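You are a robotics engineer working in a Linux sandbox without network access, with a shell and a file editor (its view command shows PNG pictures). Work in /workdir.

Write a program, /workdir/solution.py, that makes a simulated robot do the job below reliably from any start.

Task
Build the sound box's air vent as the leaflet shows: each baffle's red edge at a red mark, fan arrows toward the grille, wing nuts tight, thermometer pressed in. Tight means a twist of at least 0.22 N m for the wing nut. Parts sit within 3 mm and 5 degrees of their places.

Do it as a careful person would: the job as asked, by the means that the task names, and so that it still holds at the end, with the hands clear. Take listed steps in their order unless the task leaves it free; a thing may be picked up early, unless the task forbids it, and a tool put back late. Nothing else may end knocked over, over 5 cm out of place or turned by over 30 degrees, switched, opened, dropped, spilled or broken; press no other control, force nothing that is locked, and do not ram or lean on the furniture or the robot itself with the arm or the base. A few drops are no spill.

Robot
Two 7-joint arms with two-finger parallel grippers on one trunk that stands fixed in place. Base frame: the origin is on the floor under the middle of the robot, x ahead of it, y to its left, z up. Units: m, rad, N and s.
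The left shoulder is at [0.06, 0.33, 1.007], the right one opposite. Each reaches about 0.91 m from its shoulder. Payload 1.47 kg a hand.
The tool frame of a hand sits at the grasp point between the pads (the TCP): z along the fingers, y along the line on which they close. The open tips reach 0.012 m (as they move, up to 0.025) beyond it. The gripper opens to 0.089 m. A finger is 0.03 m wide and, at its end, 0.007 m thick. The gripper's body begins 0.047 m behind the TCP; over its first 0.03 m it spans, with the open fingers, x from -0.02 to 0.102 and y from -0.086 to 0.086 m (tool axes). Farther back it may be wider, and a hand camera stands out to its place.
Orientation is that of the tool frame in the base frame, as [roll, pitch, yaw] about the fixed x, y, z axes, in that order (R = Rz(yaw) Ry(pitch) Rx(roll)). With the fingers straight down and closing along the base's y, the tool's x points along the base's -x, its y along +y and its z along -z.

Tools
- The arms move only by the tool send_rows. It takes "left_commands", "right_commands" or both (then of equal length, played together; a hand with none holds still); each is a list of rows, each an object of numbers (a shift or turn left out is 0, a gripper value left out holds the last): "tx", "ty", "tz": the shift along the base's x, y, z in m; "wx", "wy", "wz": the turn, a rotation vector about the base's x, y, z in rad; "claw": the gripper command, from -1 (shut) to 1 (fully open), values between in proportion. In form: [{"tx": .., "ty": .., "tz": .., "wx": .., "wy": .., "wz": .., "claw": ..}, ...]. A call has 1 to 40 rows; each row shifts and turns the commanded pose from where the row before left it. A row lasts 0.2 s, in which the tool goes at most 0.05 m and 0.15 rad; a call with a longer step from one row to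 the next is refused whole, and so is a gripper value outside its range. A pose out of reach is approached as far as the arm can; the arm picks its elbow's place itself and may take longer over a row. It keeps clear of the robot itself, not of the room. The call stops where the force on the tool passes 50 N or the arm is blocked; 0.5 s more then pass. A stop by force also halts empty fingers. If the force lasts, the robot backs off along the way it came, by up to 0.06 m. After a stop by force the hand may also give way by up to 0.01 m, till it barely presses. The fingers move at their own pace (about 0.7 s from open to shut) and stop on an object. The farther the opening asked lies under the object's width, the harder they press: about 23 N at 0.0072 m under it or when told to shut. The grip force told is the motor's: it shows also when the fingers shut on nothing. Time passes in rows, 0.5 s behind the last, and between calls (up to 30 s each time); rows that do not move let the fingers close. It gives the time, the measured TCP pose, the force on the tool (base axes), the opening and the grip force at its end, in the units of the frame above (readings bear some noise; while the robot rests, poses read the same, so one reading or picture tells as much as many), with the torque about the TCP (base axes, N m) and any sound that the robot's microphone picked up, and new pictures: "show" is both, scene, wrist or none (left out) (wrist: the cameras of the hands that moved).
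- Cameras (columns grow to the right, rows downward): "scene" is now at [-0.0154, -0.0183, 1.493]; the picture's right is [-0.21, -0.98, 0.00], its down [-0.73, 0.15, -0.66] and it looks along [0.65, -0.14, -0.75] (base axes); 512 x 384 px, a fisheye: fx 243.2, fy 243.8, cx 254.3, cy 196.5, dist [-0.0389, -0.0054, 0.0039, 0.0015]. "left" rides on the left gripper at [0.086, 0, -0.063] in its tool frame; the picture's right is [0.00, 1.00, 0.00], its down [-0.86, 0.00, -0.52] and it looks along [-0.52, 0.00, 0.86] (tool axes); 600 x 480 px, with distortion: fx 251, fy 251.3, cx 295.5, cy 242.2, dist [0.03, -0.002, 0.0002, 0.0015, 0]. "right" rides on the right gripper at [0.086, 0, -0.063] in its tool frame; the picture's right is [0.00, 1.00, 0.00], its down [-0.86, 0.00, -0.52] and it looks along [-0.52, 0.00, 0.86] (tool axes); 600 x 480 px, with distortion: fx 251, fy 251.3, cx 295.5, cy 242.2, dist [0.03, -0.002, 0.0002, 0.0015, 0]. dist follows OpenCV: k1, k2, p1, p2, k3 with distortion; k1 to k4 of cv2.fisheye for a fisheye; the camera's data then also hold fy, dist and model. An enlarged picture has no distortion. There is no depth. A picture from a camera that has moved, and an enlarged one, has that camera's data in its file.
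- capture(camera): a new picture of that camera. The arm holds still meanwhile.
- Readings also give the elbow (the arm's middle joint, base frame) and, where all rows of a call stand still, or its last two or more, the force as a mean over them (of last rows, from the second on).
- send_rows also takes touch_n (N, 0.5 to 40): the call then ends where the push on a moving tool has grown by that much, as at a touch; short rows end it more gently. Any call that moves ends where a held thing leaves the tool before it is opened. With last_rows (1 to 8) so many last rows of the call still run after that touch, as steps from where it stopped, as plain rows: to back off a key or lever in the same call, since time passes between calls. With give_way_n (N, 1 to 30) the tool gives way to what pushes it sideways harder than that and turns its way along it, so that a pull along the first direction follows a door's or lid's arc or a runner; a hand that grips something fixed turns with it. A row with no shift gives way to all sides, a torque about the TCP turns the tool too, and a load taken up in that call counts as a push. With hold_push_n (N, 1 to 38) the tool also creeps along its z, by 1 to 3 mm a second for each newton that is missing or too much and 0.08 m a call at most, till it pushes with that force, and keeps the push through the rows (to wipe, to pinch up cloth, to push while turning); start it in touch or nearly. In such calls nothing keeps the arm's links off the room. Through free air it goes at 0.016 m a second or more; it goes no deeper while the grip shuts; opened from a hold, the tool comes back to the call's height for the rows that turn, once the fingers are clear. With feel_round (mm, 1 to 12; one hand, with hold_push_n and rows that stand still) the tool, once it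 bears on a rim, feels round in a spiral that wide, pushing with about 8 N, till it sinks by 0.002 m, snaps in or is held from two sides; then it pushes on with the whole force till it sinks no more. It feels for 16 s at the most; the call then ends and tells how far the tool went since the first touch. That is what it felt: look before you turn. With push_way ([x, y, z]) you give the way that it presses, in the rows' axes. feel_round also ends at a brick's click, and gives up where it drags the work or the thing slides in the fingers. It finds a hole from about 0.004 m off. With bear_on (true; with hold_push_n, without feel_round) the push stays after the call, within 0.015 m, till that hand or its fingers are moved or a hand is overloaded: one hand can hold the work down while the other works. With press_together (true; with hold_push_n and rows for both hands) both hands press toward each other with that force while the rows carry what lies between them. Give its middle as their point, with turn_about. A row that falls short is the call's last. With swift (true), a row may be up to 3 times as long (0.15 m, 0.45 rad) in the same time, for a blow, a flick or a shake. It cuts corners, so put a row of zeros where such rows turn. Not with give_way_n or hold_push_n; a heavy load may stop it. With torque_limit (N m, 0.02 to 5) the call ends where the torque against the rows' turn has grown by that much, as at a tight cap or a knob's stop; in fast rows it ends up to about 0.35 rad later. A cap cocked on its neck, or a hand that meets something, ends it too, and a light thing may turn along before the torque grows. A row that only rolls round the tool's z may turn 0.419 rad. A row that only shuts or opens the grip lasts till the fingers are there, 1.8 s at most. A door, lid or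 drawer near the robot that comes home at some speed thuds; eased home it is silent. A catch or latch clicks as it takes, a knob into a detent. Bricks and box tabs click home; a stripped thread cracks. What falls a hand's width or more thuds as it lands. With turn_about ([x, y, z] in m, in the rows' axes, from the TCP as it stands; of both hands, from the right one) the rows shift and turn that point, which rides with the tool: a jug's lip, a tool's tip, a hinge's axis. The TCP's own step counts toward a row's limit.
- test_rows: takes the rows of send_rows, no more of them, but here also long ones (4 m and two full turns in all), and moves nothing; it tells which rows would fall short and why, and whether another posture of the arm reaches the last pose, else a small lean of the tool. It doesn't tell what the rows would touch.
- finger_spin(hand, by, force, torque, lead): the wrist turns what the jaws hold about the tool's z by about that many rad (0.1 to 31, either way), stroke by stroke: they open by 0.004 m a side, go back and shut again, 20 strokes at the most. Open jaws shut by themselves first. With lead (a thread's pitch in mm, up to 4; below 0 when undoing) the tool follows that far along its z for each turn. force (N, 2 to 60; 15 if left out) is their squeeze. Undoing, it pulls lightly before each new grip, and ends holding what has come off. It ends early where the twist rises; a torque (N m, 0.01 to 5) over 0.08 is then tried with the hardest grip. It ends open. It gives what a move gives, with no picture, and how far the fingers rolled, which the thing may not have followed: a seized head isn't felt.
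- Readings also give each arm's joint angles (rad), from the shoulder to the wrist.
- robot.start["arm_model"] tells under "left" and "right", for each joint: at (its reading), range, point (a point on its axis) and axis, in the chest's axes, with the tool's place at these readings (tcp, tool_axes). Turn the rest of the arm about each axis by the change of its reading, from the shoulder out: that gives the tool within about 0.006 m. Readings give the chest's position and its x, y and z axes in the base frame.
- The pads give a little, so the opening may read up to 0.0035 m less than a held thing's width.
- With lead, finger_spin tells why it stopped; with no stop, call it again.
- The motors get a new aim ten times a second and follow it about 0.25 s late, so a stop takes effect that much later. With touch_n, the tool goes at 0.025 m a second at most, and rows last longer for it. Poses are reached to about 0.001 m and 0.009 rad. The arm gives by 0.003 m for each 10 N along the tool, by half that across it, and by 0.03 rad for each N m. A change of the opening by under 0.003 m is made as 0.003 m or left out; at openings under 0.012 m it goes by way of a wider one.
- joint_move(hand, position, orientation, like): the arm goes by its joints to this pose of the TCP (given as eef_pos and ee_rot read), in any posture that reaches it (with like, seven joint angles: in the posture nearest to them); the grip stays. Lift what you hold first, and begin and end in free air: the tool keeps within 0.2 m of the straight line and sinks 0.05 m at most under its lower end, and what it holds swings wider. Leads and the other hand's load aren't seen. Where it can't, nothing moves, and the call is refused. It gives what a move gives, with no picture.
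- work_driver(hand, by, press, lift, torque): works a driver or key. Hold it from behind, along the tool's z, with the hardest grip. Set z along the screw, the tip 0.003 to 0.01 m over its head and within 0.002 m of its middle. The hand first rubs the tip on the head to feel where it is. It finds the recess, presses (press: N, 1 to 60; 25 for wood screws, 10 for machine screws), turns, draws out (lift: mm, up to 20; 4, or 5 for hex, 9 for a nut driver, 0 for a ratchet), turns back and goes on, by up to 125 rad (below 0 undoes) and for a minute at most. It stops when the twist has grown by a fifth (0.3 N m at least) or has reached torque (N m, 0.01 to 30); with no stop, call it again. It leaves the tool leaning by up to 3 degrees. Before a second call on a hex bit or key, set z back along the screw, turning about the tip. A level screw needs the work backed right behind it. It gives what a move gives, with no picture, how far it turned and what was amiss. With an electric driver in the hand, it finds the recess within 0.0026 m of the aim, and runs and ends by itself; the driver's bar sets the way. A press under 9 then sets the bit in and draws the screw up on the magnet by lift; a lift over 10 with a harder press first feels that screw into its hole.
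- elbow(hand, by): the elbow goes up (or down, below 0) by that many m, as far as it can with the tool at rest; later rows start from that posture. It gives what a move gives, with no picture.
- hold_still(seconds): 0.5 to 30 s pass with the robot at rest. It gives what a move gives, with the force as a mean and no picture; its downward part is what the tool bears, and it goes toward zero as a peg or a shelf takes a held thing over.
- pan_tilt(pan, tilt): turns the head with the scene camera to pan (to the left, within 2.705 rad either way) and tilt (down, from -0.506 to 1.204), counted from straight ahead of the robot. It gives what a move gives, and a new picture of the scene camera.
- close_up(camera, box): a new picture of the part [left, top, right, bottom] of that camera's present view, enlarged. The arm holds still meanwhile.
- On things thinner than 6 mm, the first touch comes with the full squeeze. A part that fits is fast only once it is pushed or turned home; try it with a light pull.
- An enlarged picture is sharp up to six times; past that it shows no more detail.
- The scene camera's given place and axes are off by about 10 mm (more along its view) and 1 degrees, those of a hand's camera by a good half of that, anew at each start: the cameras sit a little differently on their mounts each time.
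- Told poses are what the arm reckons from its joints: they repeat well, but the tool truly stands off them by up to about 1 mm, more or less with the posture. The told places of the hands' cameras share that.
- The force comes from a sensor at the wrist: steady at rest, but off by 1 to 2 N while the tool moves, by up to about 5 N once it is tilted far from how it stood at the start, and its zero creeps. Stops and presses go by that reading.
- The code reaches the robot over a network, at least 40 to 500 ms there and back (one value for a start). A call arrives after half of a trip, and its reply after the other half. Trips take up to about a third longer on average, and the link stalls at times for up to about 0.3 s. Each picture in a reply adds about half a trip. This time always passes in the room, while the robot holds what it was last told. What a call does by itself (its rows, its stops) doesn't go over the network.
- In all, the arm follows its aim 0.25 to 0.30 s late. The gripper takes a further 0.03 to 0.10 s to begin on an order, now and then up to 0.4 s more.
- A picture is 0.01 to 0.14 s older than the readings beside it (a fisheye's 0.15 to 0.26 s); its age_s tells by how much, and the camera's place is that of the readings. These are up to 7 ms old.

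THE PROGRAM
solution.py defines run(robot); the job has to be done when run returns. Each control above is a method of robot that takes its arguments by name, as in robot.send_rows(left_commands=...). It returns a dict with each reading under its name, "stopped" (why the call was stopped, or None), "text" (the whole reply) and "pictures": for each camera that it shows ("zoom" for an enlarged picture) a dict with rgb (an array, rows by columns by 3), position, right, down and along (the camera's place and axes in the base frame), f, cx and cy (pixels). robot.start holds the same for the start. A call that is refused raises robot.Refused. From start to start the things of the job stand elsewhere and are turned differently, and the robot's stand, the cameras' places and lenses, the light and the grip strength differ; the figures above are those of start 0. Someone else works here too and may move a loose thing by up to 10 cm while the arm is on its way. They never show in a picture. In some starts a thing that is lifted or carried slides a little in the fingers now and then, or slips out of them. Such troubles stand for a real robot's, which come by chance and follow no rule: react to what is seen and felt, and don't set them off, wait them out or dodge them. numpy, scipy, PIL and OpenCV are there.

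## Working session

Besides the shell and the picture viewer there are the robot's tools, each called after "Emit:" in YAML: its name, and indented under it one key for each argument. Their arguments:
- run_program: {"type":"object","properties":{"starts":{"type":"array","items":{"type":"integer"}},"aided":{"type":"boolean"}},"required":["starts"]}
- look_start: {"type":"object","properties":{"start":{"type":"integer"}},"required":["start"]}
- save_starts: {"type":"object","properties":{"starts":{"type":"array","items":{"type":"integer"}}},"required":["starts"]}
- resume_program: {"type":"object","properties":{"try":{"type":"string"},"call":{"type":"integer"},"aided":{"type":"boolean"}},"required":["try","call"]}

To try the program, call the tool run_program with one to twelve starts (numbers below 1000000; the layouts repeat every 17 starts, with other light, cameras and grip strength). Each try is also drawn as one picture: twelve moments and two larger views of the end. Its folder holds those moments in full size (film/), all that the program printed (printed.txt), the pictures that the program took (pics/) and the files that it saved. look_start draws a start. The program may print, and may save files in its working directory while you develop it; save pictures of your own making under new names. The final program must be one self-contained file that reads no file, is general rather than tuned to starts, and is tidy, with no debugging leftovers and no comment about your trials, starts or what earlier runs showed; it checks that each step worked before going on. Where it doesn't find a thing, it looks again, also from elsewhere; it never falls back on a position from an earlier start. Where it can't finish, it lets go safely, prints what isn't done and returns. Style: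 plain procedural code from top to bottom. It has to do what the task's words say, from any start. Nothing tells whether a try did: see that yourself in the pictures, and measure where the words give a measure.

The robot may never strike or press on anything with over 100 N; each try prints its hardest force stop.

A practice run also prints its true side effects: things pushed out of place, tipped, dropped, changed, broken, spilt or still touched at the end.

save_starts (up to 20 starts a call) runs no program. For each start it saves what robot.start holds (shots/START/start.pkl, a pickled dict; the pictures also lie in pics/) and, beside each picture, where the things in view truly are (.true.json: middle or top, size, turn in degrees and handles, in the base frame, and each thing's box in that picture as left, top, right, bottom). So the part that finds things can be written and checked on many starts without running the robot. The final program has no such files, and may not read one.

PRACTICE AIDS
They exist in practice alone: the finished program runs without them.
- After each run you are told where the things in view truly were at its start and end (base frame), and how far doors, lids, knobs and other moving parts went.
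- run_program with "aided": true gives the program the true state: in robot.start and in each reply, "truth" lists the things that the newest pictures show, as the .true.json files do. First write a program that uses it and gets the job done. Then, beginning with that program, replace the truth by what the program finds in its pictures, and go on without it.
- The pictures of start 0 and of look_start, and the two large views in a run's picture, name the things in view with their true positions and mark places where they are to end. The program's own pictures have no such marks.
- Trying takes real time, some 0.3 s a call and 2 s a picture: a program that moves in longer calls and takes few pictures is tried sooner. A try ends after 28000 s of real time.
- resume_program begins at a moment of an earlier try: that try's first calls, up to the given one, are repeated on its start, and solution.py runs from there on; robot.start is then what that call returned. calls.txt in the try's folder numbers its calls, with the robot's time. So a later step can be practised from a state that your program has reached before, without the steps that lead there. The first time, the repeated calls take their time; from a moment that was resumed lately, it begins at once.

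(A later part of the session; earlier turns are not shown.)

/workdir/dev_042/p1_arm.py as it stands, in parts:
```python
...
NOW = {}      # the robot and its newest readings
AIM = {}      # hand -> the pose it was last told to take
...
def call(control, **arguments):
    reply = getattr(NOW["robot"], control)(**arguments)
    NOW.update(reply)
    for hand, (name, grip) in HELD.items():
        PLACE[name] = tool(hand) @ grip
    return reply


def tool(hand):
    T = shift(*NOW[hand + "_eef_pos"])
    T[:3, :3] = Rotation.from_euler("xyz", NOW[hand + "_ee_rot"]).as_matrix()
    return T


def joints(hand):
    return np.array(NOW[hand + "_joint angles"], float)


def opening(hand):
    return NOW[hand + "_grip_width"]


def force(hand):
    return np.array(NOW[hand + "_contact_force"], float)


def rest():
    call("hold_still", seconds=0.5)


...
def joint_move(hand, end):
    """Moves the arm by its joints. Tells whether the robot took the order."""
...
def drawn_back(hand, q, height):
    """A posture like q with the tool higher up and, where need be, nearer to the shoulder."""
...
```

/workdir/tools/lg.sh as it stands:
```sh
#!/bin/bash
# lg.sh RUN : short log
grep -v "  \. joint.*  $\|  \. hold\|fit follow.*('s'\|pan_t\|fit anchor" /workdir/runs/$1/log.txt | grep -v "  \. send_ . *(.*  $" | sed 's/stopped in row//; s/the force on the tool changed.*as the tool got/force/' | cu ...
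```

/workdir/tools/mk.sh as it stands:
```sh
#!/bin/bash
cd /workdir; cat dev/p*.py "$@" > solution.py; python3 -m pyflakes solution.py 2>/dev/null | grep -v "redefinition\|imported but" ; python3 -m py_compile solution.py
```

View /workdir/pics/m.png

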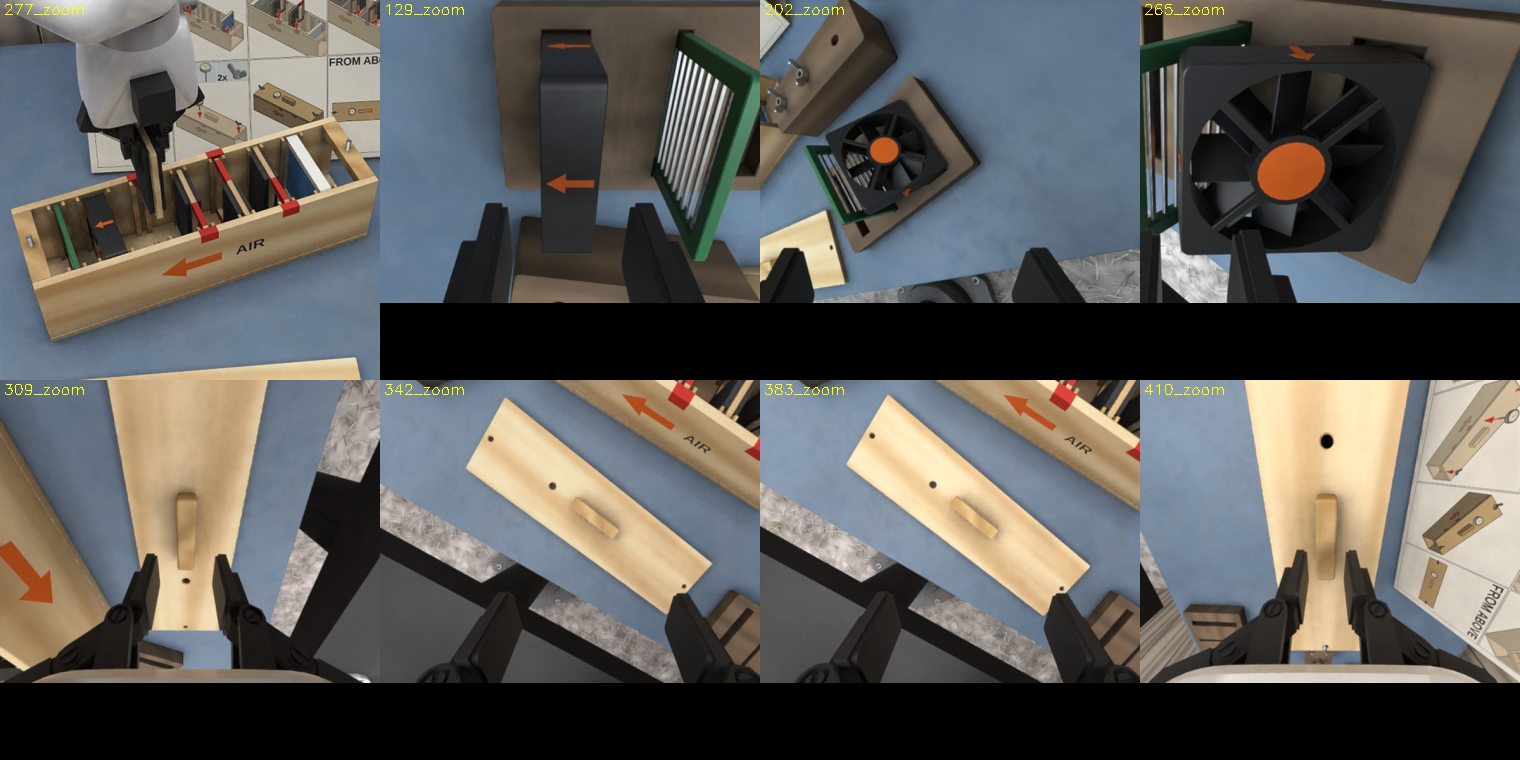

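```bash
cd /workdir && grep -n '"lid"' dev_034/p7_grasp.py dev/p7_grasp.py; sed -n 1,110p dev/p7_grasp.py; awk '$1>=268 && $1<=375 {printf "%s:%s:%s ", $1, $2, substr($4,1,5)}' runs/042_start118/calls.txt; echo; echo; awk '$1>=295 && $1<=330 {printf "%s:%s:%s ", $1, $2, substr($4,1,5)}' runs/042_start114/calls.txt
```

```text
dev_034/p7_grasp.py:36:    if name == "lid":
dev/p7_grasp.py:41:    if name == "lid":
# ---------------------------------------------------------------- choosing a grasp

APPROACH = 0.06
RETREAT = 0.04
LIFT = 0.03
MEETING = np.array([0.42, 0.0, 0.95])    # where one hand passes a thing to the other
RESTING_TILT = {"wing nut": 0.0, "thermometer": 72.7}
SHALLOW = 2.0    # the drawback of a grasp with the very tips of the fingers
LEDGES = {       # what can be pinched on a plate's face: sides, height, distance from the middle, leeway, width, hand's slant
    "baffle": ([90.0], 0, 19, 15, 55, 90.0), "filter": ([0.0], 5, 42.5, 18, 9, 83.0),
    "grille": ([0.0, 90.0, -90.0], 1, 42, 18, 10, 83.0), "fan": ([0.0], 7, 43, 0, 6, 87.0)}


def symmetries(name):
    """The turns after which a thing is as before."""
    flips = turn("y", [0.0, 180.0])
    return {"baffle": flips, "grille": flips, "filter": turn("x", np.arange(0, 360, 90)),
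            "fan": turn("x", np.arange(0, 360, 90))}.get(kind(name), flips[:1])


def grasps_of(name):
    """The ways to hold a thing: tool poses in its frame, the width held, the jaws' room around it, and a drawback."""
    sides = pointing_down(np.array([90.0, -90.0]))
    if kind(name) in PLATES:
        (thick, half), (rims, height, distance, leeway, width, slant) = PLATES[kind(name)], LEDGES[kind(name)]
        places = ((-15, 0.0),) if kind(name) == "baffle" else ((0, 0.0), (-18, 0.4), (18, 0.4))
        tilts = combine(turn("x", np.arange(-60, 61, 5)), sides, shift(z=-6 * MM))
        by_edge = [(turn("x", rim) @ shift(0, y * MM, (half - depth) * MM) @ tilts, thick * MM, 16 * MM, aside + shallow + bool(rim))
                   for rim in np.union1d(rims, 0) for y, aside in places for depth, shallow in ((13, 0.0), (2, 0.4))]
        ledges = combine(turn("z", [0.0, 180.0]), shift(height * MM, np.unique([-leeway, 0, leeway]) * MM, distance * MM),
                         turn("y", slant), sides)
        by_face = [(turn("x", rim) @ ledges @ turn("y", lean) @ shift(15 * MM * np.sign(lean), 0, -fingertip(width * MM)),
                    width * MM, 14 * MM, SHALLOW + bool(rim) + 1.5 * bool(lean)) for rim in rims for lean in range(-45, 46, 15)]
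        return by_edge + by_face
    if name == "duct":
        return [(combine(shift(8 * MM, y * MM, 95 * MM), turn("z", 90.0), turn("x", np.arange(-20, 21, 10)), sides,
                         shift(z=-6 * MM)), 15 * MM, 20 * MM, 0.0) for y in (49.5, -49.5)]
    if name == "nut holder":
        return [(combine(shift(np.array([-0.065, 0.065]), 0, 0.048), turn("z", 90.0), turn("x", np.arange(-40, 41, 10)), sides,
                         shift(z=-12 * MM)), 60 * MM, 16 * MM, 0.0)]
    if name == "lid":
        tilts = np.arange(-30, 31, 5)
        low = shift(z=(11.5 + 15 * np.abs(np.sin(np.radians(tilts)))) * MM) @ turn("x", tilts)
        return [(combine(turn("z", 90.0), low, sides, shift(z=-25 * MM)), 18 * MM, 22 * MM, 0.0)]
    if kind(name) == "wing nut":
        tilts = np.arange(0, 31, 10)
        corner = shift(0, (9.5 + 6 * np.tan(np.radians(tilts))) * MM, 4 * MM) @ turn("x", tilts)
        by_wing = combine(turn("z", [90.0, -90.0]), corner, shift(y=15 * MM), sides, shift(z=-fingertip(3 * MM)))
        by_tips = combine(shift(z=15 * MM), turn("z", [0.0, 180.0]), turn("x", -111.0), shift(y=-7 * MM),
                          sides, shift(z=-2.5 * MM - fingertip(52 * MM)))
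        astride = combine(shift(z=13 * MM), turn("x", np.arange(-35, 36, 10)), sides, shift(z=3 * MM - fingertip(38 * MM)))
        return [(by_wing, 3 * MM, 17 * MM, 0.0), (shift(z=3 * MM) @ by_wing, 3 * MM, 17 * MM, 0.3),
                (astride, 38 * MM, 12 * MM, 1.5), (by_tips, 38 * MM, 12 * MM, SHALLOW)]
    rolls = turn("z", np.arange(0, 360, 10))
    across = combine(rolls, turn("x", np.arange(0, 141, 10)), sides, shift(z=-16 * MM))
    faces = combine(rolls, turn("x", -90.0), turn("z", 90.0), sides, shift(z=-36 * MM))
    stem = combine(shift(z=-34 * MM), rolls, turn("x", np.arange(60, 131, 10)), sides, shift(z=-20 * MM))
    return [(across, 42 * MM, 12 * MM, 0.0), (faces, 12 * MM, 14 * MM, 0.5), (stem, 3.5 * MM, 14 * MM, 1.0)]


def waypoints(at, back, lift):
    return [at, at @ shift(z=-back), shift(z=lift) @ at]


def grasp_cost(hand, name, T, grasps, width, back, lift):
    """How awkward each grasp is with the thing at T; endless where the hand does not reach or has no room."""
    at = T @ grasps
    stretch = np.max([stretch_needed(hand, poses) for poses in waypoints(at, back, lift)], 0)
    cost = (2.0 * (1 + at[:, 2, 2]) + 3.0 * (at[:, 2, 2] > -0.3) + 0.5 * np.maximum(-at[:, 2, 0], 0)
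            + 12.0 * np.maximum(stretch - 0.58, 0) + np.where((stretch < STRETCH - 0.008) & (at[:, 2, 2] < 0.05), 0, np.inf))
    fine = np.isfinite(cost)
    if fine.any():
        points, radii = hand_balls(width)
        body = radii > 0.01
        radii = radii + 4 * MM * body
        gap = np.min([clearance(carry(poses, points), radii, [name]) for poses in waypoints(at[fine], back, lift)], 0)
        gap = np.minimum(gap, gap_to(name, T, carry(at[fine], points[body]), radii[body] - 4 * MM))
        cost[fine] += np.where(gap > 1.5 * MM, 60.0 * np.maximum(6 * MM - gap, 0), np.inf)
    return cost


def failures_at(poses):
    """How often grasps like these have ended in trouble."""
    return sum(np.maximum(1 - np.abs(carry(poses - T, 0.05 * np.eye(3))).max((1, 2)) / 0.05, 0) for T in FAILED)


def pick_cost(name, at):
    """What speaks against picking a thing up with tool poses: no view of it on the way in, or an earlier failure."""
    sight = np.linspace([0.086, 0, -0.063 - APPROACH], [0.02, 0, -0.01], 14)
    return 0.7 * failures_at(at) + np.where(clearance(carry(at, sight), 5 * MM, [name]) > 0, 0, np.inf)


def grasp_options(name, place, base, seats, lift, ways=None):
    """The ways to take a thing from a place to one of the seats on a base, the likeliest first."""
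    options = []
    for hand, T, (grasps, width, room, drawback) in itertools.product(HANDS, place @ symmetries(name), ways or grasps_of(name)):
        first = (drawback + (apart(T, place) > MM) + pick_cost(name, T @ grasps)
                 + grasp_cost(hand, name, T, grasps, width + room, APPROACH, LIFT))
        fine = np.isfinite(first) & ((grasps[:, 2, 2] < -0.999) | (name not in NUTS or not base))
        grasps, first = grasps[fine], first[fine]
        for seat in seats if len(grasps) else ():
            cost = first + grasp_cost(hand, name, pose_of(base) @ seat, grasps, width + 10 * MM, RETREAT, lift)
            options += [{"cost": c, "name": name, "from": T, "hand": hand, "grasp": grasp, "width": width, "room": room,
                         "shallow": drawback >= SHALLOW, "base": base, "seat": seat, "lift": lift}
                        for c, grasp in zip(cost, grasps) if np.isfinite(c)]
    return sorted(options, key=lambda plan: plan["cost"])


def best_option(options):
    """The option for which the arm has the easiest postures at both ends, or None."""
268:532.4:send_ 269:533.7:send_ 270:535.7:joint 271:537.6:joint 272:538.8:hold_ 273:538.9:close 274:540.8:send_ 275:544.1:send_ 276:545.5:send_ 277:547.8:send_ 278:549.0:send_ 279:550.3:joint 280:551.1:joint 281:552.2:hold_ 282:553.4:send_ 283:555.3:send_ 284:558.1:joint 285:559.2:hold_ 286:560.7:send_ 287:561.5:joint 288:562.6:hold_ 289:563.8:pan_t 290:563.9:close 291:564.2:close 292:564.5:close 293:564.8:close 294:565.2:close 295:565.5:close 296:592.6:joint 297:593.8:hold_ 298:596.0:joint 299:598.0:joint 300:599.1:hold_ 301:599.2:close 302:601.2:joint 303:602.3:hold_ 304:602.6:close 305:604.9:joint 306:606.0:hold_ 307:606.1:close 308:616.1:joint 309:617.2:hold_ 310:618.5:send_ 311:620.1:joint 312:621.2:hold_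 313:621.3:close 314:623.3:send_ 315:626.5:send_ 316:628.0:send_ 317:630.2:send_ 318:631.4:send_ 319:633.0:joint 320:634.1:hold_ 321:635.4:send_ 322:637.0:send_ 323:640.0:joint 324:641.2:hold_ 325:642.5:send_ 326:643.4:joint 327:644.5:hold_ 328:645.6:pan_t 329:645.8:close 330:646.0:close 331:646.6:close 332:646.9:close 333:647.2:close 334:647.5:close 335:673.2:joint 336:674.4:hold_ 337:676.4:joint 338:678.4:joint 339:679.5:hold_ 340:679.6:close 341:681.7:joint 342:682.8:hold_ 343:682.9:close 344:685.2:joint 345:686.4:hold_ 346:686.5:close 347:696.5:joint 348:697.6:hold_ 349:698.9:send_ 350:700.5:joint 351:701.6:hold_ 352:701.7:close 353:703.7:send_ 354:706.9:send_ 355:708.4:send_ 356:710.6:send_ 357:711.8:send_ 358:713.2:joint 359:714.8:joint 360:716.0:hold_ 361:716.1:close 362:716.4:close 363:716.6:close 364:716.9:close 365:720.6:send_ 366:723.9:send_ 367:724.9:send_ 368:726.8:send_ 369:726.9:close 370:728.6:joint 371:729.7:hold_ 372:730.7:send_ 373:732.9:joint 374:733.9:joint 375:735.0:hold_ 

295:668.2:send_ 296:671.0:joint 297:672.9:joint 298:674.2:joint 299:675.4:hold_ 300:675.6:close 301:678.6:send_ 302:682.0:send_ 303:683.8:send_ 304:686.1:send_ 305:688.1:send_ 306:689.5:send_ 307:691.2:send_ 308:693.3:joint 309:695.6:joint 310:696.9:hold_ 311:698.2:send_ 312:699.3:joint 313:700.5:hold_ 314:701.7:pan_t 315:702.1:close 316:702.6:close 317:703.0:close 318:703.5:close 319:704.0:close 320:704.5:close 321:724.1:joint 322:725.3:hold_ 323:727.9:joint 324:730.5:joint 325:731.7:hold_ 326:731.9:close 327:734.1:joint 328:735.4:hold_ 329:735.6:close 330:738.5:joint 
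```

```bash
cd /workdir && cat dev/x_log.py dev/x_resume.py tools/res.sh; cat dev/x_base.py
```

```text
import warnings;warnings.filterwarnings('ignore','Gimbal')
import resource,pickle,os,sys,time as _time,copy as _copy,traceback
sys.path.insert(0,'/workdir/tools')
import lay as _lay
_LOGF=[];_TRUE={}
def log(*a):
    if not _LOGF: _LOGF.append(open('log.txt','a'))
    print('[%s %.0f]'%(NOW.get('_n'),NOW.get('time',0)),*a,file=_LOGF[0],flush=True)
def fmt(T): return '(%.1f %.1f %.1f | %.1f %.1f %.1f)'%(*(T[:3,3]*1e3),*Rotation.from_matrix(T[:3,:3]).as_euler('xyz',degrees=True))
def fst(e): return '(%.1f %.1f %.1f | %.1f %.1f %.1f)'%(*(e[:3]*1e3),*np.degrees(e[3:]))
_NAMES={'duct':'plywood duct','lid':'duct lid','baffle':'baffle board','filter':'dust filter','grille':'green grille','fan':'fan','wing nut':'wing nut','thermometer':'dial thermometer','nut holder':'wing nut holder'}
_MID={'duct':.06,'lid':.0165,'wing nut':.0095,'thermometer':-.033,'nut holder':.03}
def terr(name,T):
    c=carry(T,np.array([[0,0,_MID.get(kind(name),0)]]))[0]
    L=[t for t in NOW.get('truth') or [] if t['name']==_NAMES.get(kind(name))]
    if not L: return ''
    t=min(L,key=lambda t:np.linalg.norm(c-t['centre']))
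    return 'ERR(%.1f %.1f %.1f yaw %.0f tilt %.0f/%s)'%(*((c-t['centre'])*1e3),(heading(T[:,0])-t['yaw']+90)%180-90,np.degrees(np.arccos(np.clip(T[2,2],-1,1))),t['tilt'])
_STATE=('AIM','LENS','MOUNT','PLACE','BUILT','HELD','DOUBT','HOME','TABLE_COLOUR','TABLE_RIM')
def _state(skip=()): return dict({k:_copy.deepcopy(globals()[k]) for k in _STATE if k not in skip},now={k:v for k,v in NOW.items() if k not in('robot','pictures')},closed='lid' in BUILT and 'lid' not in PLACE)
def _keep(v):
    os.makedirs('views',exist_ok=True);v['n']=NOW['_n'];v['k']=NOW['_k']
    pickle.dump(dict(_state(('LENS',)),view=dict({k:x for k,x in v.items() if k!='rgb'},png=cv2.imencode('.png',v['rgb'])[1] if v['rgb'].shape[1]>1000 else None)),open('views/%03d.pkl'%NOW['_n'],'wb'));return v
_call=call
def call(control,**a):
    NOW['_n']=NOW.get('_n',0)+1
    NOW['_k']=NOW.get('_k',0)+(control=='close_up')
    try: r=_call(control,**a)
    except Exception as e: log('REFUSED',control,e);raise
    h=a.get('hand') or ('left' if 'left_commands' in a else 'right' if 'right_commands' in a else None) or NOW.get('_h','right');NOW['_h']=h
    if control!='close_up':
        log('  .',control[:5],h[0],{k:v for k,v in a.items() if k not in('left_commands','right_commands','hand','position','orientation','like','seconds')} or '',fmt(tool(h)),'F',force(h).tolist(),'M',NOW[h+'_wrist_torque'],'w %.1f'%(opening(h)*1e3),'g',NOW[h+'_grasp_force'],'STOP '+str(r['stopped']).replace('; the commanded pose is now the measured one','') if r['stopped'] else '',r.get('heard') or '')
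    return r
def _wrap(name,after):
    f=globals()[name]
    def g(*a,**k):
        t=_time.time();pre=_copy.copy(PLACE);r=f(*a,**k);after(r,pre,_time.time()-t,*a,**k);return r
    globals()[name]=g
def _who(): return [f.name for f in traceback.extract_stack() if f.name not in('g','<lambda>','_who','_fit')][-1]
def _fit(r,pre,t,name,T,views,steps):
    w=_who()
    if w not in('search','match'): log('fit',w,name,[(v['camera'][0],v.get('n')) for v in views],'share %.2f'%r[1],'d',fst(between(T,r[0])),terr(name,r[0]))
_wrap('fit',_fit);_wrap('match',lambda r,pre,t,name,T,views,*a:_fit(r,pre,t,name,T,views,0))
_wrap('close_view',lambda r,*a:_keep(r));_wrap('head_view',lambda r,*a:_keep(r))
_wrap('follow',lambda r,pre,t,name,view,*a:r or log('FOLLOW',name,False))
_wrap('search',lambda r,pre,t,name,views,*a,**k:log('SEARCH',name,[v.get('n') for v in views],['%.2f'%m for _,m in r[:3]],fmt(r[0][0]),terr(name,r[0][0]),'%.1fs'%t))
_wrap('choose_route',lambda p,pre,t,*a:p and log('PLAN','HANDOVER'*bool(p.get('taker'))+'LIFTOUT'*bool(p.get('anyhow')),p['name'],p['hand'],'to',p['base'],'cost %.1f'%p['cost'],'grasp',fmt(p['grasp']),'%.1fs'%t))
_wrap('fit_mount',lambda r,pre,t,hand,views,p:log('MOUNT',hand,r,fst(between(inverse(views[0]['carrier'])@told_pose(views[0]),MOUNT[hand])),fmt(PLACE['duct']),terr('duct',PLACE['duct'])))
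_wrap('lower',lambda r,pre,t,plan:log('LOWER',plan['name'],'%.1f'%(r*1e3)))
def _tinit(self,*a): Exception.__init__(self,*a);log('TROUBLE',*a);pickle.dump(dict(_state(('LENS',)),loc={k:v for k,v in sys._getframe(1).f_locals.items() if k not in('view','views')}),open('trouble_%d.pkl'%NOW.get('_n',0),'wb'))
Trouble.__init__=_tinit
def _step(k,f):
    def g(*a):
        log('STEP',k,f.__name__,a,'real %.0f cpu %.0f MB %d'%(_time.time()-_T0,_time.process_time(),resource.getrusage(0).ru_maxrss/1024));pickle.dump(_state(),open('step%d_%d.pkl'%(k,NOW.get('_n',0)),'wb'));return f(*a)
    return g
_T0=_time.time()
STEPS=[(t,_step(k,f),a) for k,(t,f,a) in enumerate(STEPS)]
_wrap('slide',lambda r,pre,t,name,g:log('SLIDE',name,r,fst(between(pre[name],PLACE[name]))))
_wrap('drag_out',lambda r,pre,t,name:log('DRAG',name,fst(between(pre[name],PLACE[name]))))

def _load(robot,f):
    S=pickle.load(open(f,'rb'));S.pop('loc',0);NOW.update(S.pop('now'));NOW.update(robot.start,robot=robot,_k=0)
    if S.pop('closed'): SHAPES['duct']=shape('closed duct')
    for k,x in S.items(): (globals()[k].update if isinstance(x,dict) else globals()[k].extend)(x)
#!/bin/bash
# res.sh RUN STEP [LAST]
cd /workdir; F=$(ls runs/$1/step$2_*.pkl | head -1); echo $F
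cat > /tmp/xr.py <<EOT
def run(robot):
    _load(robot,'/workdir/$F')
    NOW["calibrated"]=True
    for t,f,a in STEPS[$2:$3]:
        if not persist(f,a): break
    stand_back()
EOT
tools/mk.sh dev/x_log.py dev/x_resume.py /tmp/xr.py
import numpy as np, pickle, cv2, time
from scipy.spatial.transform import Rotation as Rot
np.set_printoptions(precision=4,suppress=True,linewidth=160)
S={}
LOG=[]
def unit(v): v=np.asarray(v,float); return v/np.linalg.norm(v)
def mk(R,p):
    T=np.eye(4);T[:3,:3]=R;T[:3,3]=p;return T
inv=np.linalg.inv
def call(name,**kw):
    r=getattr(S['robot'],name)(**kw)
    if 'left_eef_pos' in r: S['r']=r
    if r.get('truth'): S['truth']=r['truth']
    return r
def tool(h,r=None):
    r=r or S['r'];return mk(Rot.from_euler('xyz',r[h+'_ee_rot']).as_matrix(),r[h+'_eef_pos'])
def camT(p): return mk(np.array([p['right'],p['down'],p['along']]).T,p['position'])
def init(robot):
    S['robot']=robot;S['r']=robot.start;S['truth']=robot.start.get('truth')
    S['X']=mk(np.array([[0,1,0],[-0.856,0,-0.517],[-0.517,0,0.856]]).T,[0.086,0,-0.063])
def rows(A,B,v=0.04,w=0.13,n=None):
    d=B[:3,3]-A[:3,3];rv=Rot.from_matrix(B[:3,:3]@A[:3,:3].T).as_rotvec()
    n=n or int(max(1,np.ceil(np.linalg.norm(d)/v),np.ceil(np.linalg.norm(rv)/w)))
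    return [dict(zip(('tx','ty','tz','wx','wy','wz'),map(float,np.r_[d,rv]/n))) for _ in range(n)]
def extra(r): return [l for l in r['text'].split('\n') if not l.startswith(('left_','right_','chest','head pan'))]
def go(h,B,v=0.04,w=0.13,**kw):
    R=rows(tool(h),B,v,w)
    for i in range(0,len(R),40):
        r=call('send_rows',**{h+'_commands':R[i:i+40]},**kw)
        if r['stopped']: break
    E=inv(B)@tool(h)
    print('go',h,B[:3,3],'err',E[:3,3],Rot.from_matrix(E[:3,:3]).as_rotvec(),r[h+'_contact_force'],r[h+'_wrist_torque'],r[h+'_grip_width'],r['stopped'],extra(r))
    return r
def claw(h,c,n=1):
    r=call('send_rows',**{h+'_commands':[dict(claw=c)]*n})
    print('claw',c,r[h+'_grip_width'],r[h+'_grasp_force'],r[h+'_contact_force'],r[h+'_wrist_torque'],extra(r));return r
def jm(h,B,like=None):
    kw={} if like is None else dict(like=like)
    try:
        r=call('joint_move',hand=h,position=B[:3,3].tolist(),orientation=Rot.from_matrix(B[:3,:3]).as_euler('xyz').tolist(),**kw)
    except S['robot'].Refused as e:
        print('REFUSED',e);return None
    E=inv(B)@tool(h)
    print('jm',h,B[:3,3],'err',E[:3,3],Rot.from_matrix(E[:3,:3]).as_rotvec(),r[h+'_joint angles'],extra(r))
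    return r
def down(p,yaw,tilt=0):
    # yaw: direction of the tool's x (camera side); tilt>0 turns the fingers toward the camera side
    return mk(Rot.from_euler('z',yaw,degrees=True).as_matrix()@np.diag([1.,-1,-1])@Rot.from_euler('y',tilt,degrees=True).as_matrix(),p)
def viewpose(target,yaw,tilt,dist,up=0.0):
    T=down([0,0,0],yaw,tilt);C=T@S['X']
    T[:3,3]=np.array(target)-C[:3,3]-unit(C[:3,2]-up*C[:3,1])*dist
    return T
def snap(h,box=None,tag=''):
    r=call('close_up',camera=h,box=[int(b) for b in box]) if box is not None else call('capture',camera=h)
    p=r['pictures']['zoom' if box is not None else h]
    LOG.append(dict(p,cam=h,tag=tag,box=box,tool=None if h=='scene' else tool(h),truth=r.get('truth'),width=None if h=='scene' else S['r'][h+'_grip_width']))
    return p
def zoom_at(h,P,half,tag=''):
    C=tool(h)@S['X'];x=inv(C)@np.r_[P,1];u=295.5+251*x[0]/x[2];v=242+251*x[1]/x[2]
    u=np.clip(u,half,599-half);v=np.clip(v,half,479-half)
    return snap(h,[u-half,v-half,u+half,v+half],tag)
def thing(n,k=0): return [t for t in S['truth0'] if t['name']==n][k]
def done(): pickle.dump(LOG,open('log.pkl','wb'))
```

```bash
cd /workdir && cat > /tmp/xl.py <<'EOF'


def run(robot):
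    NOW.update(robot.start, robot=robot)
    hand = "right"
    AIM[hand] = tool(hand)
    def tell(tag):
        print(tag, NOW["time"], np.round(tool(hand)[:3, 3], 4), opening(hand), NOW[hand + "_grasp_force"], force(hand), NOW[hand + "_wrist_torque"], NOW["stopped"])
    tell("start")
    call("capture", camera=hand)
    call("hold_still", seconds=3)
    tell("rest")
    low = joints(hand)
    high = drawn_back(hand, low, 0.14)
    for k in range(5):
        for q in (high, low):
            try:
                joint_move(hand, q)
            except Trouble as t:
                print(t)
        rest()
        tell("round %d" % k)
        call("capture", camera=hand)
EOF
tools/mk.sh /tmp/xl.py
```

```text
(no output)
```

Emit:
resume_program:
  try: "042_start118"
  call: 278

```text
start 118: the program ran to its end; ended at 573 s after 22 calls; force stops 0; side effects: vent lid is still touched; picture: runs/043_start118/film.png
truly, at the start (base frame, m): plywood duct middle [0.586, -0.137, 0.79], turned -87.0 degrees; green grille middle [0.353, -0.479, 0.781], turned -90.0 degrees; fan middle [0.353, -0.544, 0.78], turned 90.0 degrees; baffle board middle [0.57, 0.274, 0.781], turned -127.0 degrees; baffle board middle [0.54, 0.234, 0.781], turned -127.0 degrees; baffle board middle [0.509, 0.194, 0.781], turned -127.0 degrees; baffle board middle [0.479, 0.154, 0.781], turned -127.0 degrees; dust filter middle [0.353, -0.419, 0.781], turned -90.0 degrees; duct lid middle [0.389, -0.122, 0.746], turned -95.0 degrees; wing nut middle [0.589, -0.413, 0.799], turned -2.0 degrees; wing nut middle [0.587, -0.468, 0.799], turned -2.0 degrees; dial thermometer middle [0.702, -0.59, 0.742], turned -50.0 degrees; baffle holder middle [0.525, 0.214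, 0.741], turned -127.0 degrees; fan holder middle [0.353, -0.484, 0.741], turned -90.0 degrees; wing nut holder middle [0.587, -0.473, 0.762], turned -92.0 degrees
truly, at the end (base frame, m): plywood duct middle [0.585, -0.137, 0.79], turned -87.0 degrees; fan middle [0.581, -0.03, 0.785], turned -87.0 degrees; baffle board middle [0.584, -0.129, 0.786], turned 93.0 degrees; baffle board middle [0.584, -0.081, 0.786], turned -87.0 degrees; baffle board middle [0.587, -0.178, 0.786], turned -87.0 degrees; baffle board middle [0.59, -0.225, 0.786], turned 93.0 degrees; duct lid middle [0.39, -0.122, 0.794], turned -95.0 degrees; wing nut middle [0.589, -0.413, 0.799], turned -2.0 degrees; dial thermometer middle [0.702, -0.59, 0.742], turned -50.0 degrees; fan holder middle [0.353, -0.484, 0.741], turned -90.0 degrees; baffle holder middle [0.525, 0.214, 0.741], turned -127.0 degrees; wing nut holder middle [0.587, -0.473, 0.762], turned -92.0 degrees; leaflet middle [0.808, -0.085, 0.863], turned -84.0 degrees
start 549.0 [ 0.3902 -0.1226  0.8171] 0.018 28.4 [-0.3 -0.5 -2.3] [0.08, -0.05, -0.01] None
rest 552.8 [ 0.3901 -0.1226  0.817 ] 0.018 27.6 [-0.3 -0.4 -2.3] [0.08, -0.04, -0.01] None
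round 0 556.6 [ 0.3898 -0.1225  0.8175] 0.018 27.7 [-0.1 -0.6 -1.8] [0.1, 0.0, 0.0] None
round 1 560.6 [ 0.3904 -0.123   0.8168] 0.018 27.5 [-0.1 -0.3 -1.8] [0.05, 0.0, -0.01] None
round 2 564.6 [ 0.3903 -0.1228  0.8171] 0.018 27.9 [-0.1 -0.3 -2. ] [0.06, -0.01, -0.01] None
round 3 568.6 [ 0.3901 -0.1224  0.8172] 0.018 27.9 [-0.2 -0.5 -2.2] [0.1, -0.03, 0.01] None
round 4 572.5 [ 0.3901 -0.1226  0.8173] 0.018 27.8 [-0.4 -0.5 -2. ] [0.08, -0.06, 0.01] None
```

```bash
cd /workdir && tools/mk.sh && cmp solution.py sol_042.py; tools/lg.sh 041_start4 175 | grep -v "  \. " | tail -42; cat dev/p6_find.py
```

```text
[341 951] SEARCH lid [334, 338, 341] ['0.20', '0.20', '0.16'] (688.6 -359.4 730.4 | 0.0 0.1 89.3) ERR(116.6 -362.4 -113.1 yaw 0 tilt 0/15) 5.6s
[341 951] SEARCH lid [334, 338, 341] ['0.00', '0.00', '0.00'] (522.2 226.7 954.2 | -25.6 -28.0 -67.8) ERR(-45.8 232.8 107.3 yaw 23 tilt 37/15) 5.2s
[354 982] SEARCH lid [348, 351, 354] ['0.24', '0.23', '0.21'] (578.0 -75.8 730.1 | -0.0 0.0 89.2) ERR(5.9 -78.8 -113.4 yaw 0 tilt 0/15) 8.2s
[354 982] SEARCH lid [348, 351, 354] ['0.00', '0.00', '0.00'] (370.9 158.1 917.5 | 11.2 -20.1 -42.3) ERR(-207.3 156.5 72.7 yaw 49 tilt 23/15) 5.1s
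[354 982] fit best_find lid [('r', 348), ('r', 351), ('r', 354)] share 0.26 d (0.8 -2.0 2.5 | -7.1 -6.1 0.1) ERR(5.0 -78.8 -111.2 yaw -0 tilt 9/15)
[365 1028] SEARCH lid [359, 362, 365] ['0.30', '0.23', '0.22'] (575.8 9.4 729.9 | 0.0 0.0 88.7) ERR(3.8 6.4 -113.6 yaw -0 tilt 0/15) 7.3s
[365 1028] SEARCH lid [359, 362, 365] ['0.00', '0.00', '0.00'] (701.9 -304.9 836.0 | -19.7 24.9 -136.9) ERR(128.9 -316.4 -9.9 yaw -46 tilt 31/15) 4.5s
[365 1028] fit best_find lid [('l', 359), ('l', 362), ('l', 365)] share 0.38 d (0.5 3.2 0.4 | 16.8 -17.0 -2.4) ERR(-0.5 5.0 -114.6 yaw -0 tilt 24/15)
[378 1077] SEARCH lid [372, 375, 378] ['0.44', '0.36', '0.32'] (783.4 -317.9 729.9 | 0.0 0.1 163.7) ERR(211.4 -320.9 -113.6 yaw 75 tilt 0/15) 3.7s
[378 1077] SEARCH lid [372, 375, 378] ['0.00', '0.00', '0.00'] (745.1 -439.0 812.7 | -41.3 -4.4 -84.2) ERR(183.8 -439.9 -34.9 yaw 7 tilt 41/15) 4.6s
[389 1102] SEARCH lid [383, 386, 389] ['0.11', '0.10', '0.09'] (997.1 224.6 730.4 | -0.0 0.1 -75.0) ERR(425.1 221.6 -113.1 yaw 16 tilt 0/15) 4.9s
[389 1102] SEARCH lid [383, 386, 389] ['0.00', '0.00', '0.00'] (812.3 238.5 825.8 | -21.9 -22.7 -106.0) ERR(247.8 239.5 -20.1 yaw -15 tilt 31/15) 4.6s
[402 1131] SEARCH lid [396, 399, 402] ['0.36', '0.31', '0.30'] (384.9 428.5 729.3 | 0.0 0.0 -122.6) ERR(-187.1 425.5 -114.2 yaw -32 tilt 0/15) 4.7s
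[402 1131] SEARCH lid [396, 399, 402] ['0.00', '0.00', '0.00'] (539.8 449.2 779.3 | -31.0 3.1 43.6) ERR(-37.5 452.8 -66.6 yaw -45 tilt 31/15) 4.4s
[415 1159] SEARCH lid [409, 412, 415] ['0.12', '0.04', '0.00'] (303.3 -297.4 730.0 | -0.0 0.0 48.0) ERR(-268.7 -300.4 -113.5 yaw -41 tilt 0/15) 4.2s
[415 1159] SEARCH lid [409, 412, 415] ['0.00', '0.00', '0.00'] (863.0 383.4 935.3 | 21.3 25.5 62.5) ERR(299.4 383.5 89.2 yaw -27 tilt 33/15) 4.4s
[428 1185] SEARCH lid [422, 425, 428] ['0.24', '0.23', '0.19'] (525.8 273.8 730.1 | -0.0 0.0 -91.2) ERR(-46.2 270.8 -113.4 yaw -0 tilt 0/15) 6.3s
[428 1185] SEARCH lid [422, 425, 428] ['0.00', '0.00', '0.00'] (623.2 -447.1 954.2 | -25.6 -28.0 170.3) ERR(56.9 -458.3 107.3 yaw 81 tilt 37/15) 4.0s
[439 1212] SEARCH lid [433, 436, 439] ['0.32', '0.32', '0.26'] (538.2 -31.9 730.2 | -0.0 -0.0 88.5) ERR(-33.8 -34.9 -113.3 yaw -0 tilt 0/15) 5.2s
[439 1212] SEARCH lid [433, 436, 439] ['0.00', '0.00', '0.00'] (589.2 106.5 954.2 | -25.6 -28.0 170.3) ERR(22.9 95.2 107.3 yaw 81 tilt 37/15) 4.8s
[439 1212] fit best_find lid [('l', 433), ('l', 436), ('l', 439)] share 0.32 d (0.1 -0.4 2.1 | -0.2 -3.0 0.1) ERR(-34.6 -35.3 -111.2 yaw -0 tilt 3/15)
[451 1256] SEARCH lid [445, 448, 451] ['0.00', '0.00', '0.00'] (892.8 -215.5 730.0 | 0.0 0.0 -21.5) ERR(320.8 -218.5 -113.5 yaw 70 tilt 0/15) 3.4s
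[451 1256] SEARCH lid [445, 448, 451] ['0.00', '0.00', '0.00'] (481.1 -3.6 932.6 | -19.5 27.3 19.7) ERR(-86.0 0.9 86.4 yaw -69 tilt 33/15) 4.4s
[462 1280] SEARCH lid [456, 459, 462] ['0.10', '0.10', '0.08'] (860.1 -660.6 730.0 | -0.0 -0.0 120.8) ERR(288.1 -663.6 -113.5 yaw 32 tilt 0/15) 2.7s
[462 1280] SEARCH lid [456, 459, 462] ['0.00', '0.00', '0.00'] (677.8 -221.4 812.5 | 17.9 -15.5 72.3) ERR(109.3 -229.9 -32.4 yaw -17 tilt 23/15) 3.9s
[474 1304] SEARCH lid [468, 471, 474] ['0.25', '0.20', '0.20'] (372.2 597.4 730.1 | -0.0 -0.1 -87.4) ERR(-199.8 594.5 -113.4 yaw 4 tilt 0/15) 3.0s
[474 1304] SEARCH lid [468, 471, 474] ['0.00', '0.00', '0.00'] (516.2 84.4 829.2 | 10.5 -27.2 -86.6) ERR(-59.3 88.6 -16.4 yaw 4 tilt 29/15) 3.8s
[485 1326] SEARCH lid [479, 482, 485] ['0.28', '0.25', '0.24'] (356.2 -492.1 730.0 | -0.0 0.0 -117.2) ERR(-215.8 -495.1 -113.5 yaw -26 tilt 0/15) 2.9s
[485 1326] SEARCH lid [479, 482, 485] ['0.00', '0.00', '0.00'] (808.6 610.5 906.3 | -22.9 -22.9 -99.1) ERR(243.9 612.3 60.3 yaw -8 tilt 32/15) 4.3s
[497 1350] SEARCH lid [491, 494, 497] ['0.49', '0.48', '0.37'] (553.3 263.9 730.3 | -0.0 -0.0 -91.0) ERR(-18.7 260.9 -113.2 yaw -0 tilt 0/15) 4.1s
[497 1350] SEARCH lid [491, 494, 497] ['0.00', '0.00', '0.00'] (545.5 -150.0 871.2 | -11.7 -38.3 -47.1) ERR(-30.9 -143.4 23.9 yaw 44 tilt 40/15) 3.3s
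[497 1350] fit best_find lid [('r', 491), ('r', 494), ('r', 497)] share 0.48 d (-0.0 -0.1 1.0 | -0.5 -2.6 0.1) ERR(-19.5 261.0 -112.2 yaw 0 tilt 3/15)
[508 1381] SEARCH lid [502, 505, 508] ['0.09', '0.09', '0.05'] (310.5 -112.9 730.1 | -0.0 -0.0 74.6) ERR(-261.5 -115.9 -113.4 yaw -14 tilt 0/15) 4.3s
[508 1381] SEARCH lid [502, 505, 508] ['0.00', '0.00', '0.00'] (756.2 544.4 938.4 | 10.9 43.3 58.5) ERR(192.7 549.2 90.2 yaw -31 tilt 44/15) 3.9s
[519 1405] SEARCH lid [513, 516, 519] ['0.40', '0.39', '0.38'] (861.4 326.3 730.5 | -0.0 0.0 90.1) ERR(289.4 323.3 -113.0 yaw 1 tilt 0/15) 2.3s
[519 1405] SEARCH lid [513, 516, 519] ['0.00', '0.00', '0.00'] (633.7 257.2 804.5 | -17.7 3.1 6.3) ERR(62.0 259.3 -39.8 yaw -83 tilt 18/15) 2.9s
[531 1426] SEARCH lid [525, 528, 531] ['0.11', '0.05', '0.04'] (601.0 3.0 730.1 | -0.0 0.0 87.7) ERR(29.0 0.0 -113.4 yaw -1 tilt 0/15) 3.3s
[531 1426] SEARCH lid [525, 528, 531] ['0.00', '0.00', '0.00'] (818.2 -121.0 906.3 | -22.9 -22.9 -99.1) ERR(253.5 -119.2 60.3 yaw -8 tilt 32/15) 4.7s
[542 1450] SEARCH lid [536, 539, 542] ['0.00'] (0.0 0.0 0.0 | 0.0 0.0 0.0) ERR(-572.0 -3.0 -843.5 yaw -89 tilt 0/15) 0.5s
[542 1450] SEARCH lid [536, 539, 542] ['0.00'] (0.0 0.0 0.0 | 0.0 0.0 0.0) ERR(-572.0 -3.0 -843.5 yaw -89 tilt 0/15) 0.1s
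[542 1450] TROUBLE the lid is nowhere to be seen
[542 1450] RESULT step () LOST
# ---------------------------------------------------------------- knowing where the things are

BAFFLES = ["baffle %d" % k for k in (1, 2, 3, 4)]
NUTS = ["wing nut 1", "wing nut 2"]
THINGS = ["duct", "leaflet", "lid", "nut holder", "rack 1", "rack 2", *BAFFLES, "filter", "grille", "fan", "thermometer"]
PARTS = ["lid", *BAFFLES, "filter", "grille", "fan", "thermometer", *NUTS]


def note(name, T):
    """Keeps a thing's pose; the parts that are built in go with the duct."""
    PLACE[name] = T
    if name in BUILT:
        BUILT[name] = inverse(PLACE["duct"]) @ T
    if name == "duct":
        PLACE.update({part: T @ local for part, local in BUILT.items() if part in PLACE})


def sample(layer, view, T, half, pitch):
    """A picture's values on a square grid in the x-y plane of a pose, and the grid's x and y."""
    x, y = np.meshgrid(*[spread(-half, half, pitch) * MM] * 2)
    return layer[pixel_of(view, carry(T, np.stack([x, y, 0 * x], 2)))].astype(float), x, y


def fan_vote(T, view):
    """Above 0 if the fan's arrows point along the pose's x: by their barbs, and by the label that they point to."""
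    labels, arrows = (combine(turns, shift(z=z * MM)) for turns, z in ((turn("y", [90.0, -90.0]), 12.6), (symmetries("fan"), 46.1)))
    vote = 0.0
    for spot in np.r_[labels, arrows]:
        facing = unit(carry(inverse(T @ spot), eye(view)[None, :3, 3]))[0, 2]
        if facing > 0.3 and in_sight("fan", T, view, carry(spot, square(np.zeros(3), 0.01))).all():
            orange, x, y = sample(colour_map(view, "orange") > 50, view, T @ spot, 12, 0.5)
            if abs(spot[0, 2]) > 0.5:
                vote += facing * spot[0, 2] * np.sign(orange.mean() - 0.2)
            elif 0.03 < orange.mean() < 0.3:
                barbs = orange * (y - np.average(y, weights=orange)) ** 2
                vote += facing * np.clip((np.average(x, weights=barbs) - np.average(x, weights=orange)) / MM, -1, 1)
    return vote


def bars_vote(T, view):
    """Above 0 if the grille's bars run along the pose's y."""
    if abs(unit(carry(inverse(T), eye(view)[None, :3, 3]))[0, 0]) < 0.4:
        return 0.0
    light = sample(view["rgb"][..., 1], view, T @ turn("y", 90.0), 30, 1.0)[0]
    return np.log((np.abs(np.diff(light.mean(0))).mean() + 0.5) / (np.abs(np.diff(light.mean(1))).mean() + 0.5))


def right_way_round(name, T, views):
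    """Tells apart those poses of the fan and of the grille that have the same outline."""
    if name == "fan" and sum(fan_vote(T, view) for view in views) < 0:
        return T @ turn("z", 180.0)
    if name == "grille" and len(views) > 1 and sum(bars_vote(T, view) for view in views) < -0.3:
        return T @ turn("x", 90.0)
    return T


def follow(name, view, mm=5.0):
    """Looks for a thing near its known pose. Gives the merit with which it is there, or 0."""
    T, merit = match(name, PLACE[name], [view], play((mm, mm, 0.5), (0.4, 0.4, min(0.4 / shape(name)["radius"], 7))), 7)
    if merit < (0.62 if name in ("duct", "lid") else 0.4):
        return 0.0
    note(name, right_way_round(name, T, [view]))
    return merit


def take_stock(names, view):
    """Finds things in the head's picture. The second round profits from knowing the others."""
    for least in (0.1, 0.4):
        for name in names:
            known = follow(name, view) if name in PLACE else 0.0
            if known < 0.65:
                last = PLACE.pop(name, None)
                T, merit = search(name, [view], stances_of(name))[0]
                if max(known, merit) > least:
                    note(name, last if known > merit - 0.05 else right_way_round(name, T, [view]))
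                elif last is not None:
                    DOUBT.setdefault(name, last[:3, 3])


def views_of(spot, half):
    """Pictures of a spot from three sides, by the nearer hand."""
    hand, views = "left" if spot[1] > 0 else "right", []
    park(OTHER[hand])
    for lean, toward in ((36, -80), (0, 0), (36, 80)):
        aim_camera(hand, spot, 0.26, 0.0, lean, toward)
        if opening(hand) < 0.085:
            jaws(hand, 0.089)
        views.append(close_view(hand, square(spot, half)))
    return views


def credit(name, T, views):
    """How far a find is believed: not if it is under the table or drawn on the leaflet, by half if one picture alone shows it."""
    hull = carry(T, shape(name)["hull"])
    if hull[:, 2].min() < TABLE - 6 * MM or ("leaflet" in PLACE and gap_to("leaflet", PLACE["leaflet"], hull[None], 0.01)[0] < 0):
        return 0.0
    return 1.0 if sum(in_sight(name, T, view, shape(name)["edges"][:, :3]).mean() > 0.25 for view in views) > 1 else 0.5


def best_find(name, views):
    """The pose at which pictures show a part best, and its merit."""
    best, most = np.eye(4), 0.0
    for stances, tilt, tries, lead in ((stances_of(name), 0.0, 9, 1.0), (fallen_stances(name), 12.0, 15, 1.15)):
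        needed = lead * most
        for T, merit in search(name, views, stances, tilt, tries) if most < 0.7 else ():
            merit *= credit(name, T, views)
            if merit > max(most, needed):
                best, most = T, merit
    if 0.2 < most < 0.7:
        T, merit = match(name, best, views, play(3, 12), 30)
        if merit * credit(name, T, views) > 1.15 * most:
            return T, merit * credit(name, T, views)
    return best, most


def look_for(name):
    """Finds a part with the hands' cameras: first where it is likely to be, then all over the table."""
    likely = [middle_of(name)] if name in PLACE else []
    likely += [DOUBT[name] if name in DOUBT else middle_of("nut holder" if "nut holder" in PLACE else "duct")]
    grid = np.array(list(itertools.product((0.42, 0.6, 0.78), np.arange(-0.62, 0.5, 0.18), [0])))
    spots, tried, most = likely + sorted(grid, key=lambda spot: np.linalg.norm(spot - likely[-1])), [], 0.0
    PLACE.pop(name, None)
    while spots and len(tried) < 20 and most < 0.62 - 0.01 * len(tried):
        spot = np.r_[spots.pop(0)[:2], TABLE + 0.05]
        if all(np.linalg.norm(spot - other) > 0.05 for other in tried):
            tried.append(spot)
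            views = views_of(spot, 0.1 + shape(name)["radius"])
            T, merit = best_find(name, views)
            if merit > most:
                best, most = right_way_round(name, T, views), merit
            if merit > 0.2:
                spots.insert(0, T[:3, 3])
            if len(tried) == 4 and most < 0.5 and name in DOUBT and make_room(DOUBT[name]):
                return look_for(name)
    if most < 0.42:
        raise Lost("the %s is nowhere to be seen" % kind(name))
    DOUBT.pop(name, None)
    note(name, best)


def survey():
    """Finds, with the head, the things that stand loose; the nuts are too small for that, and a fallen lid may hide the duct."""
    for hand in HANDS:
        park(hand)
    known = list(BUILT) + [name for name, _ in HELD.values()] + ["duct"] * ("lid" in DOUBT and "duct" in PLACE)
    take_stock([name for name in THINGS if name not in known], head_view())
    if "duct" not in PLACE:
        raise Trouble("the duct is not in sight")


def find_duct(view):
    """The duct's pose as the head's camera shows it before it is calibrated."""
    found = search("duct", [view], shift(z=TABLE + np.array([0.0, -0.015, 0.015])), tries=6)
    found = [match("duct", T, [view], play((7, 7, 30), 2.0, eye(view)), 4) for T, _ in found]
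    T, merit = max(found, key=lambda item: item[1])
    if merit < 0.55:
        raise Trouble("the duct is not in sight")
    return T


def calibrate(attempt):
    """Measures on the duct how the three cameras sit on their mounts."""
    for hand in HANDS:
        park(hand)
    PLACE.clear()
    view = head_view()
    find_table(view)
    seen = find_duct(view)
    spot = on_level(view, project(view, carry(seen, 0.105 * UP[None])), TABLE + 0.105)[0]
    note("duct", shift(*spot[:2], TABLE) @ turn("z", heading(seen[:, 0])))
    take_stock(["leaflet"], dict(view, carrier=PLACE["duct"] @ inverse(seen) @ view["carrier"]))
    for hand in HANDS[::-1]:
        target, views = middle_of("duct") + [0, 0.09 * SIDE[hand], 0.045], []
        for side, lean in ((130, 12), (40, 24), (-50, 0), (-140, 36)):
            aim_camera(hand, target, 0.27 + 0.01 * attempt, side * SIDE[hand] + 15 * attempt, lean)
            views.append(close_view(hand, square(target, 0.13)))
        park(hand)
        poses = [match("duct", PLACE["duct"], [one], play((20, 20, 10), (0.8, 0.8, 1.5)), 40)[0] for one in views]
        if not fit_mount(hand, views, poses):
            raise Trouble("the %s camera's pictures of the duct do not agree" % hand)
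    MOUNT["scene"] = inverse(view["carrier"]) @ PLACE["duct"] @ inverse(seen) @ eye(view)
    find_table(view)
    NOW["calibrated"] = True
```

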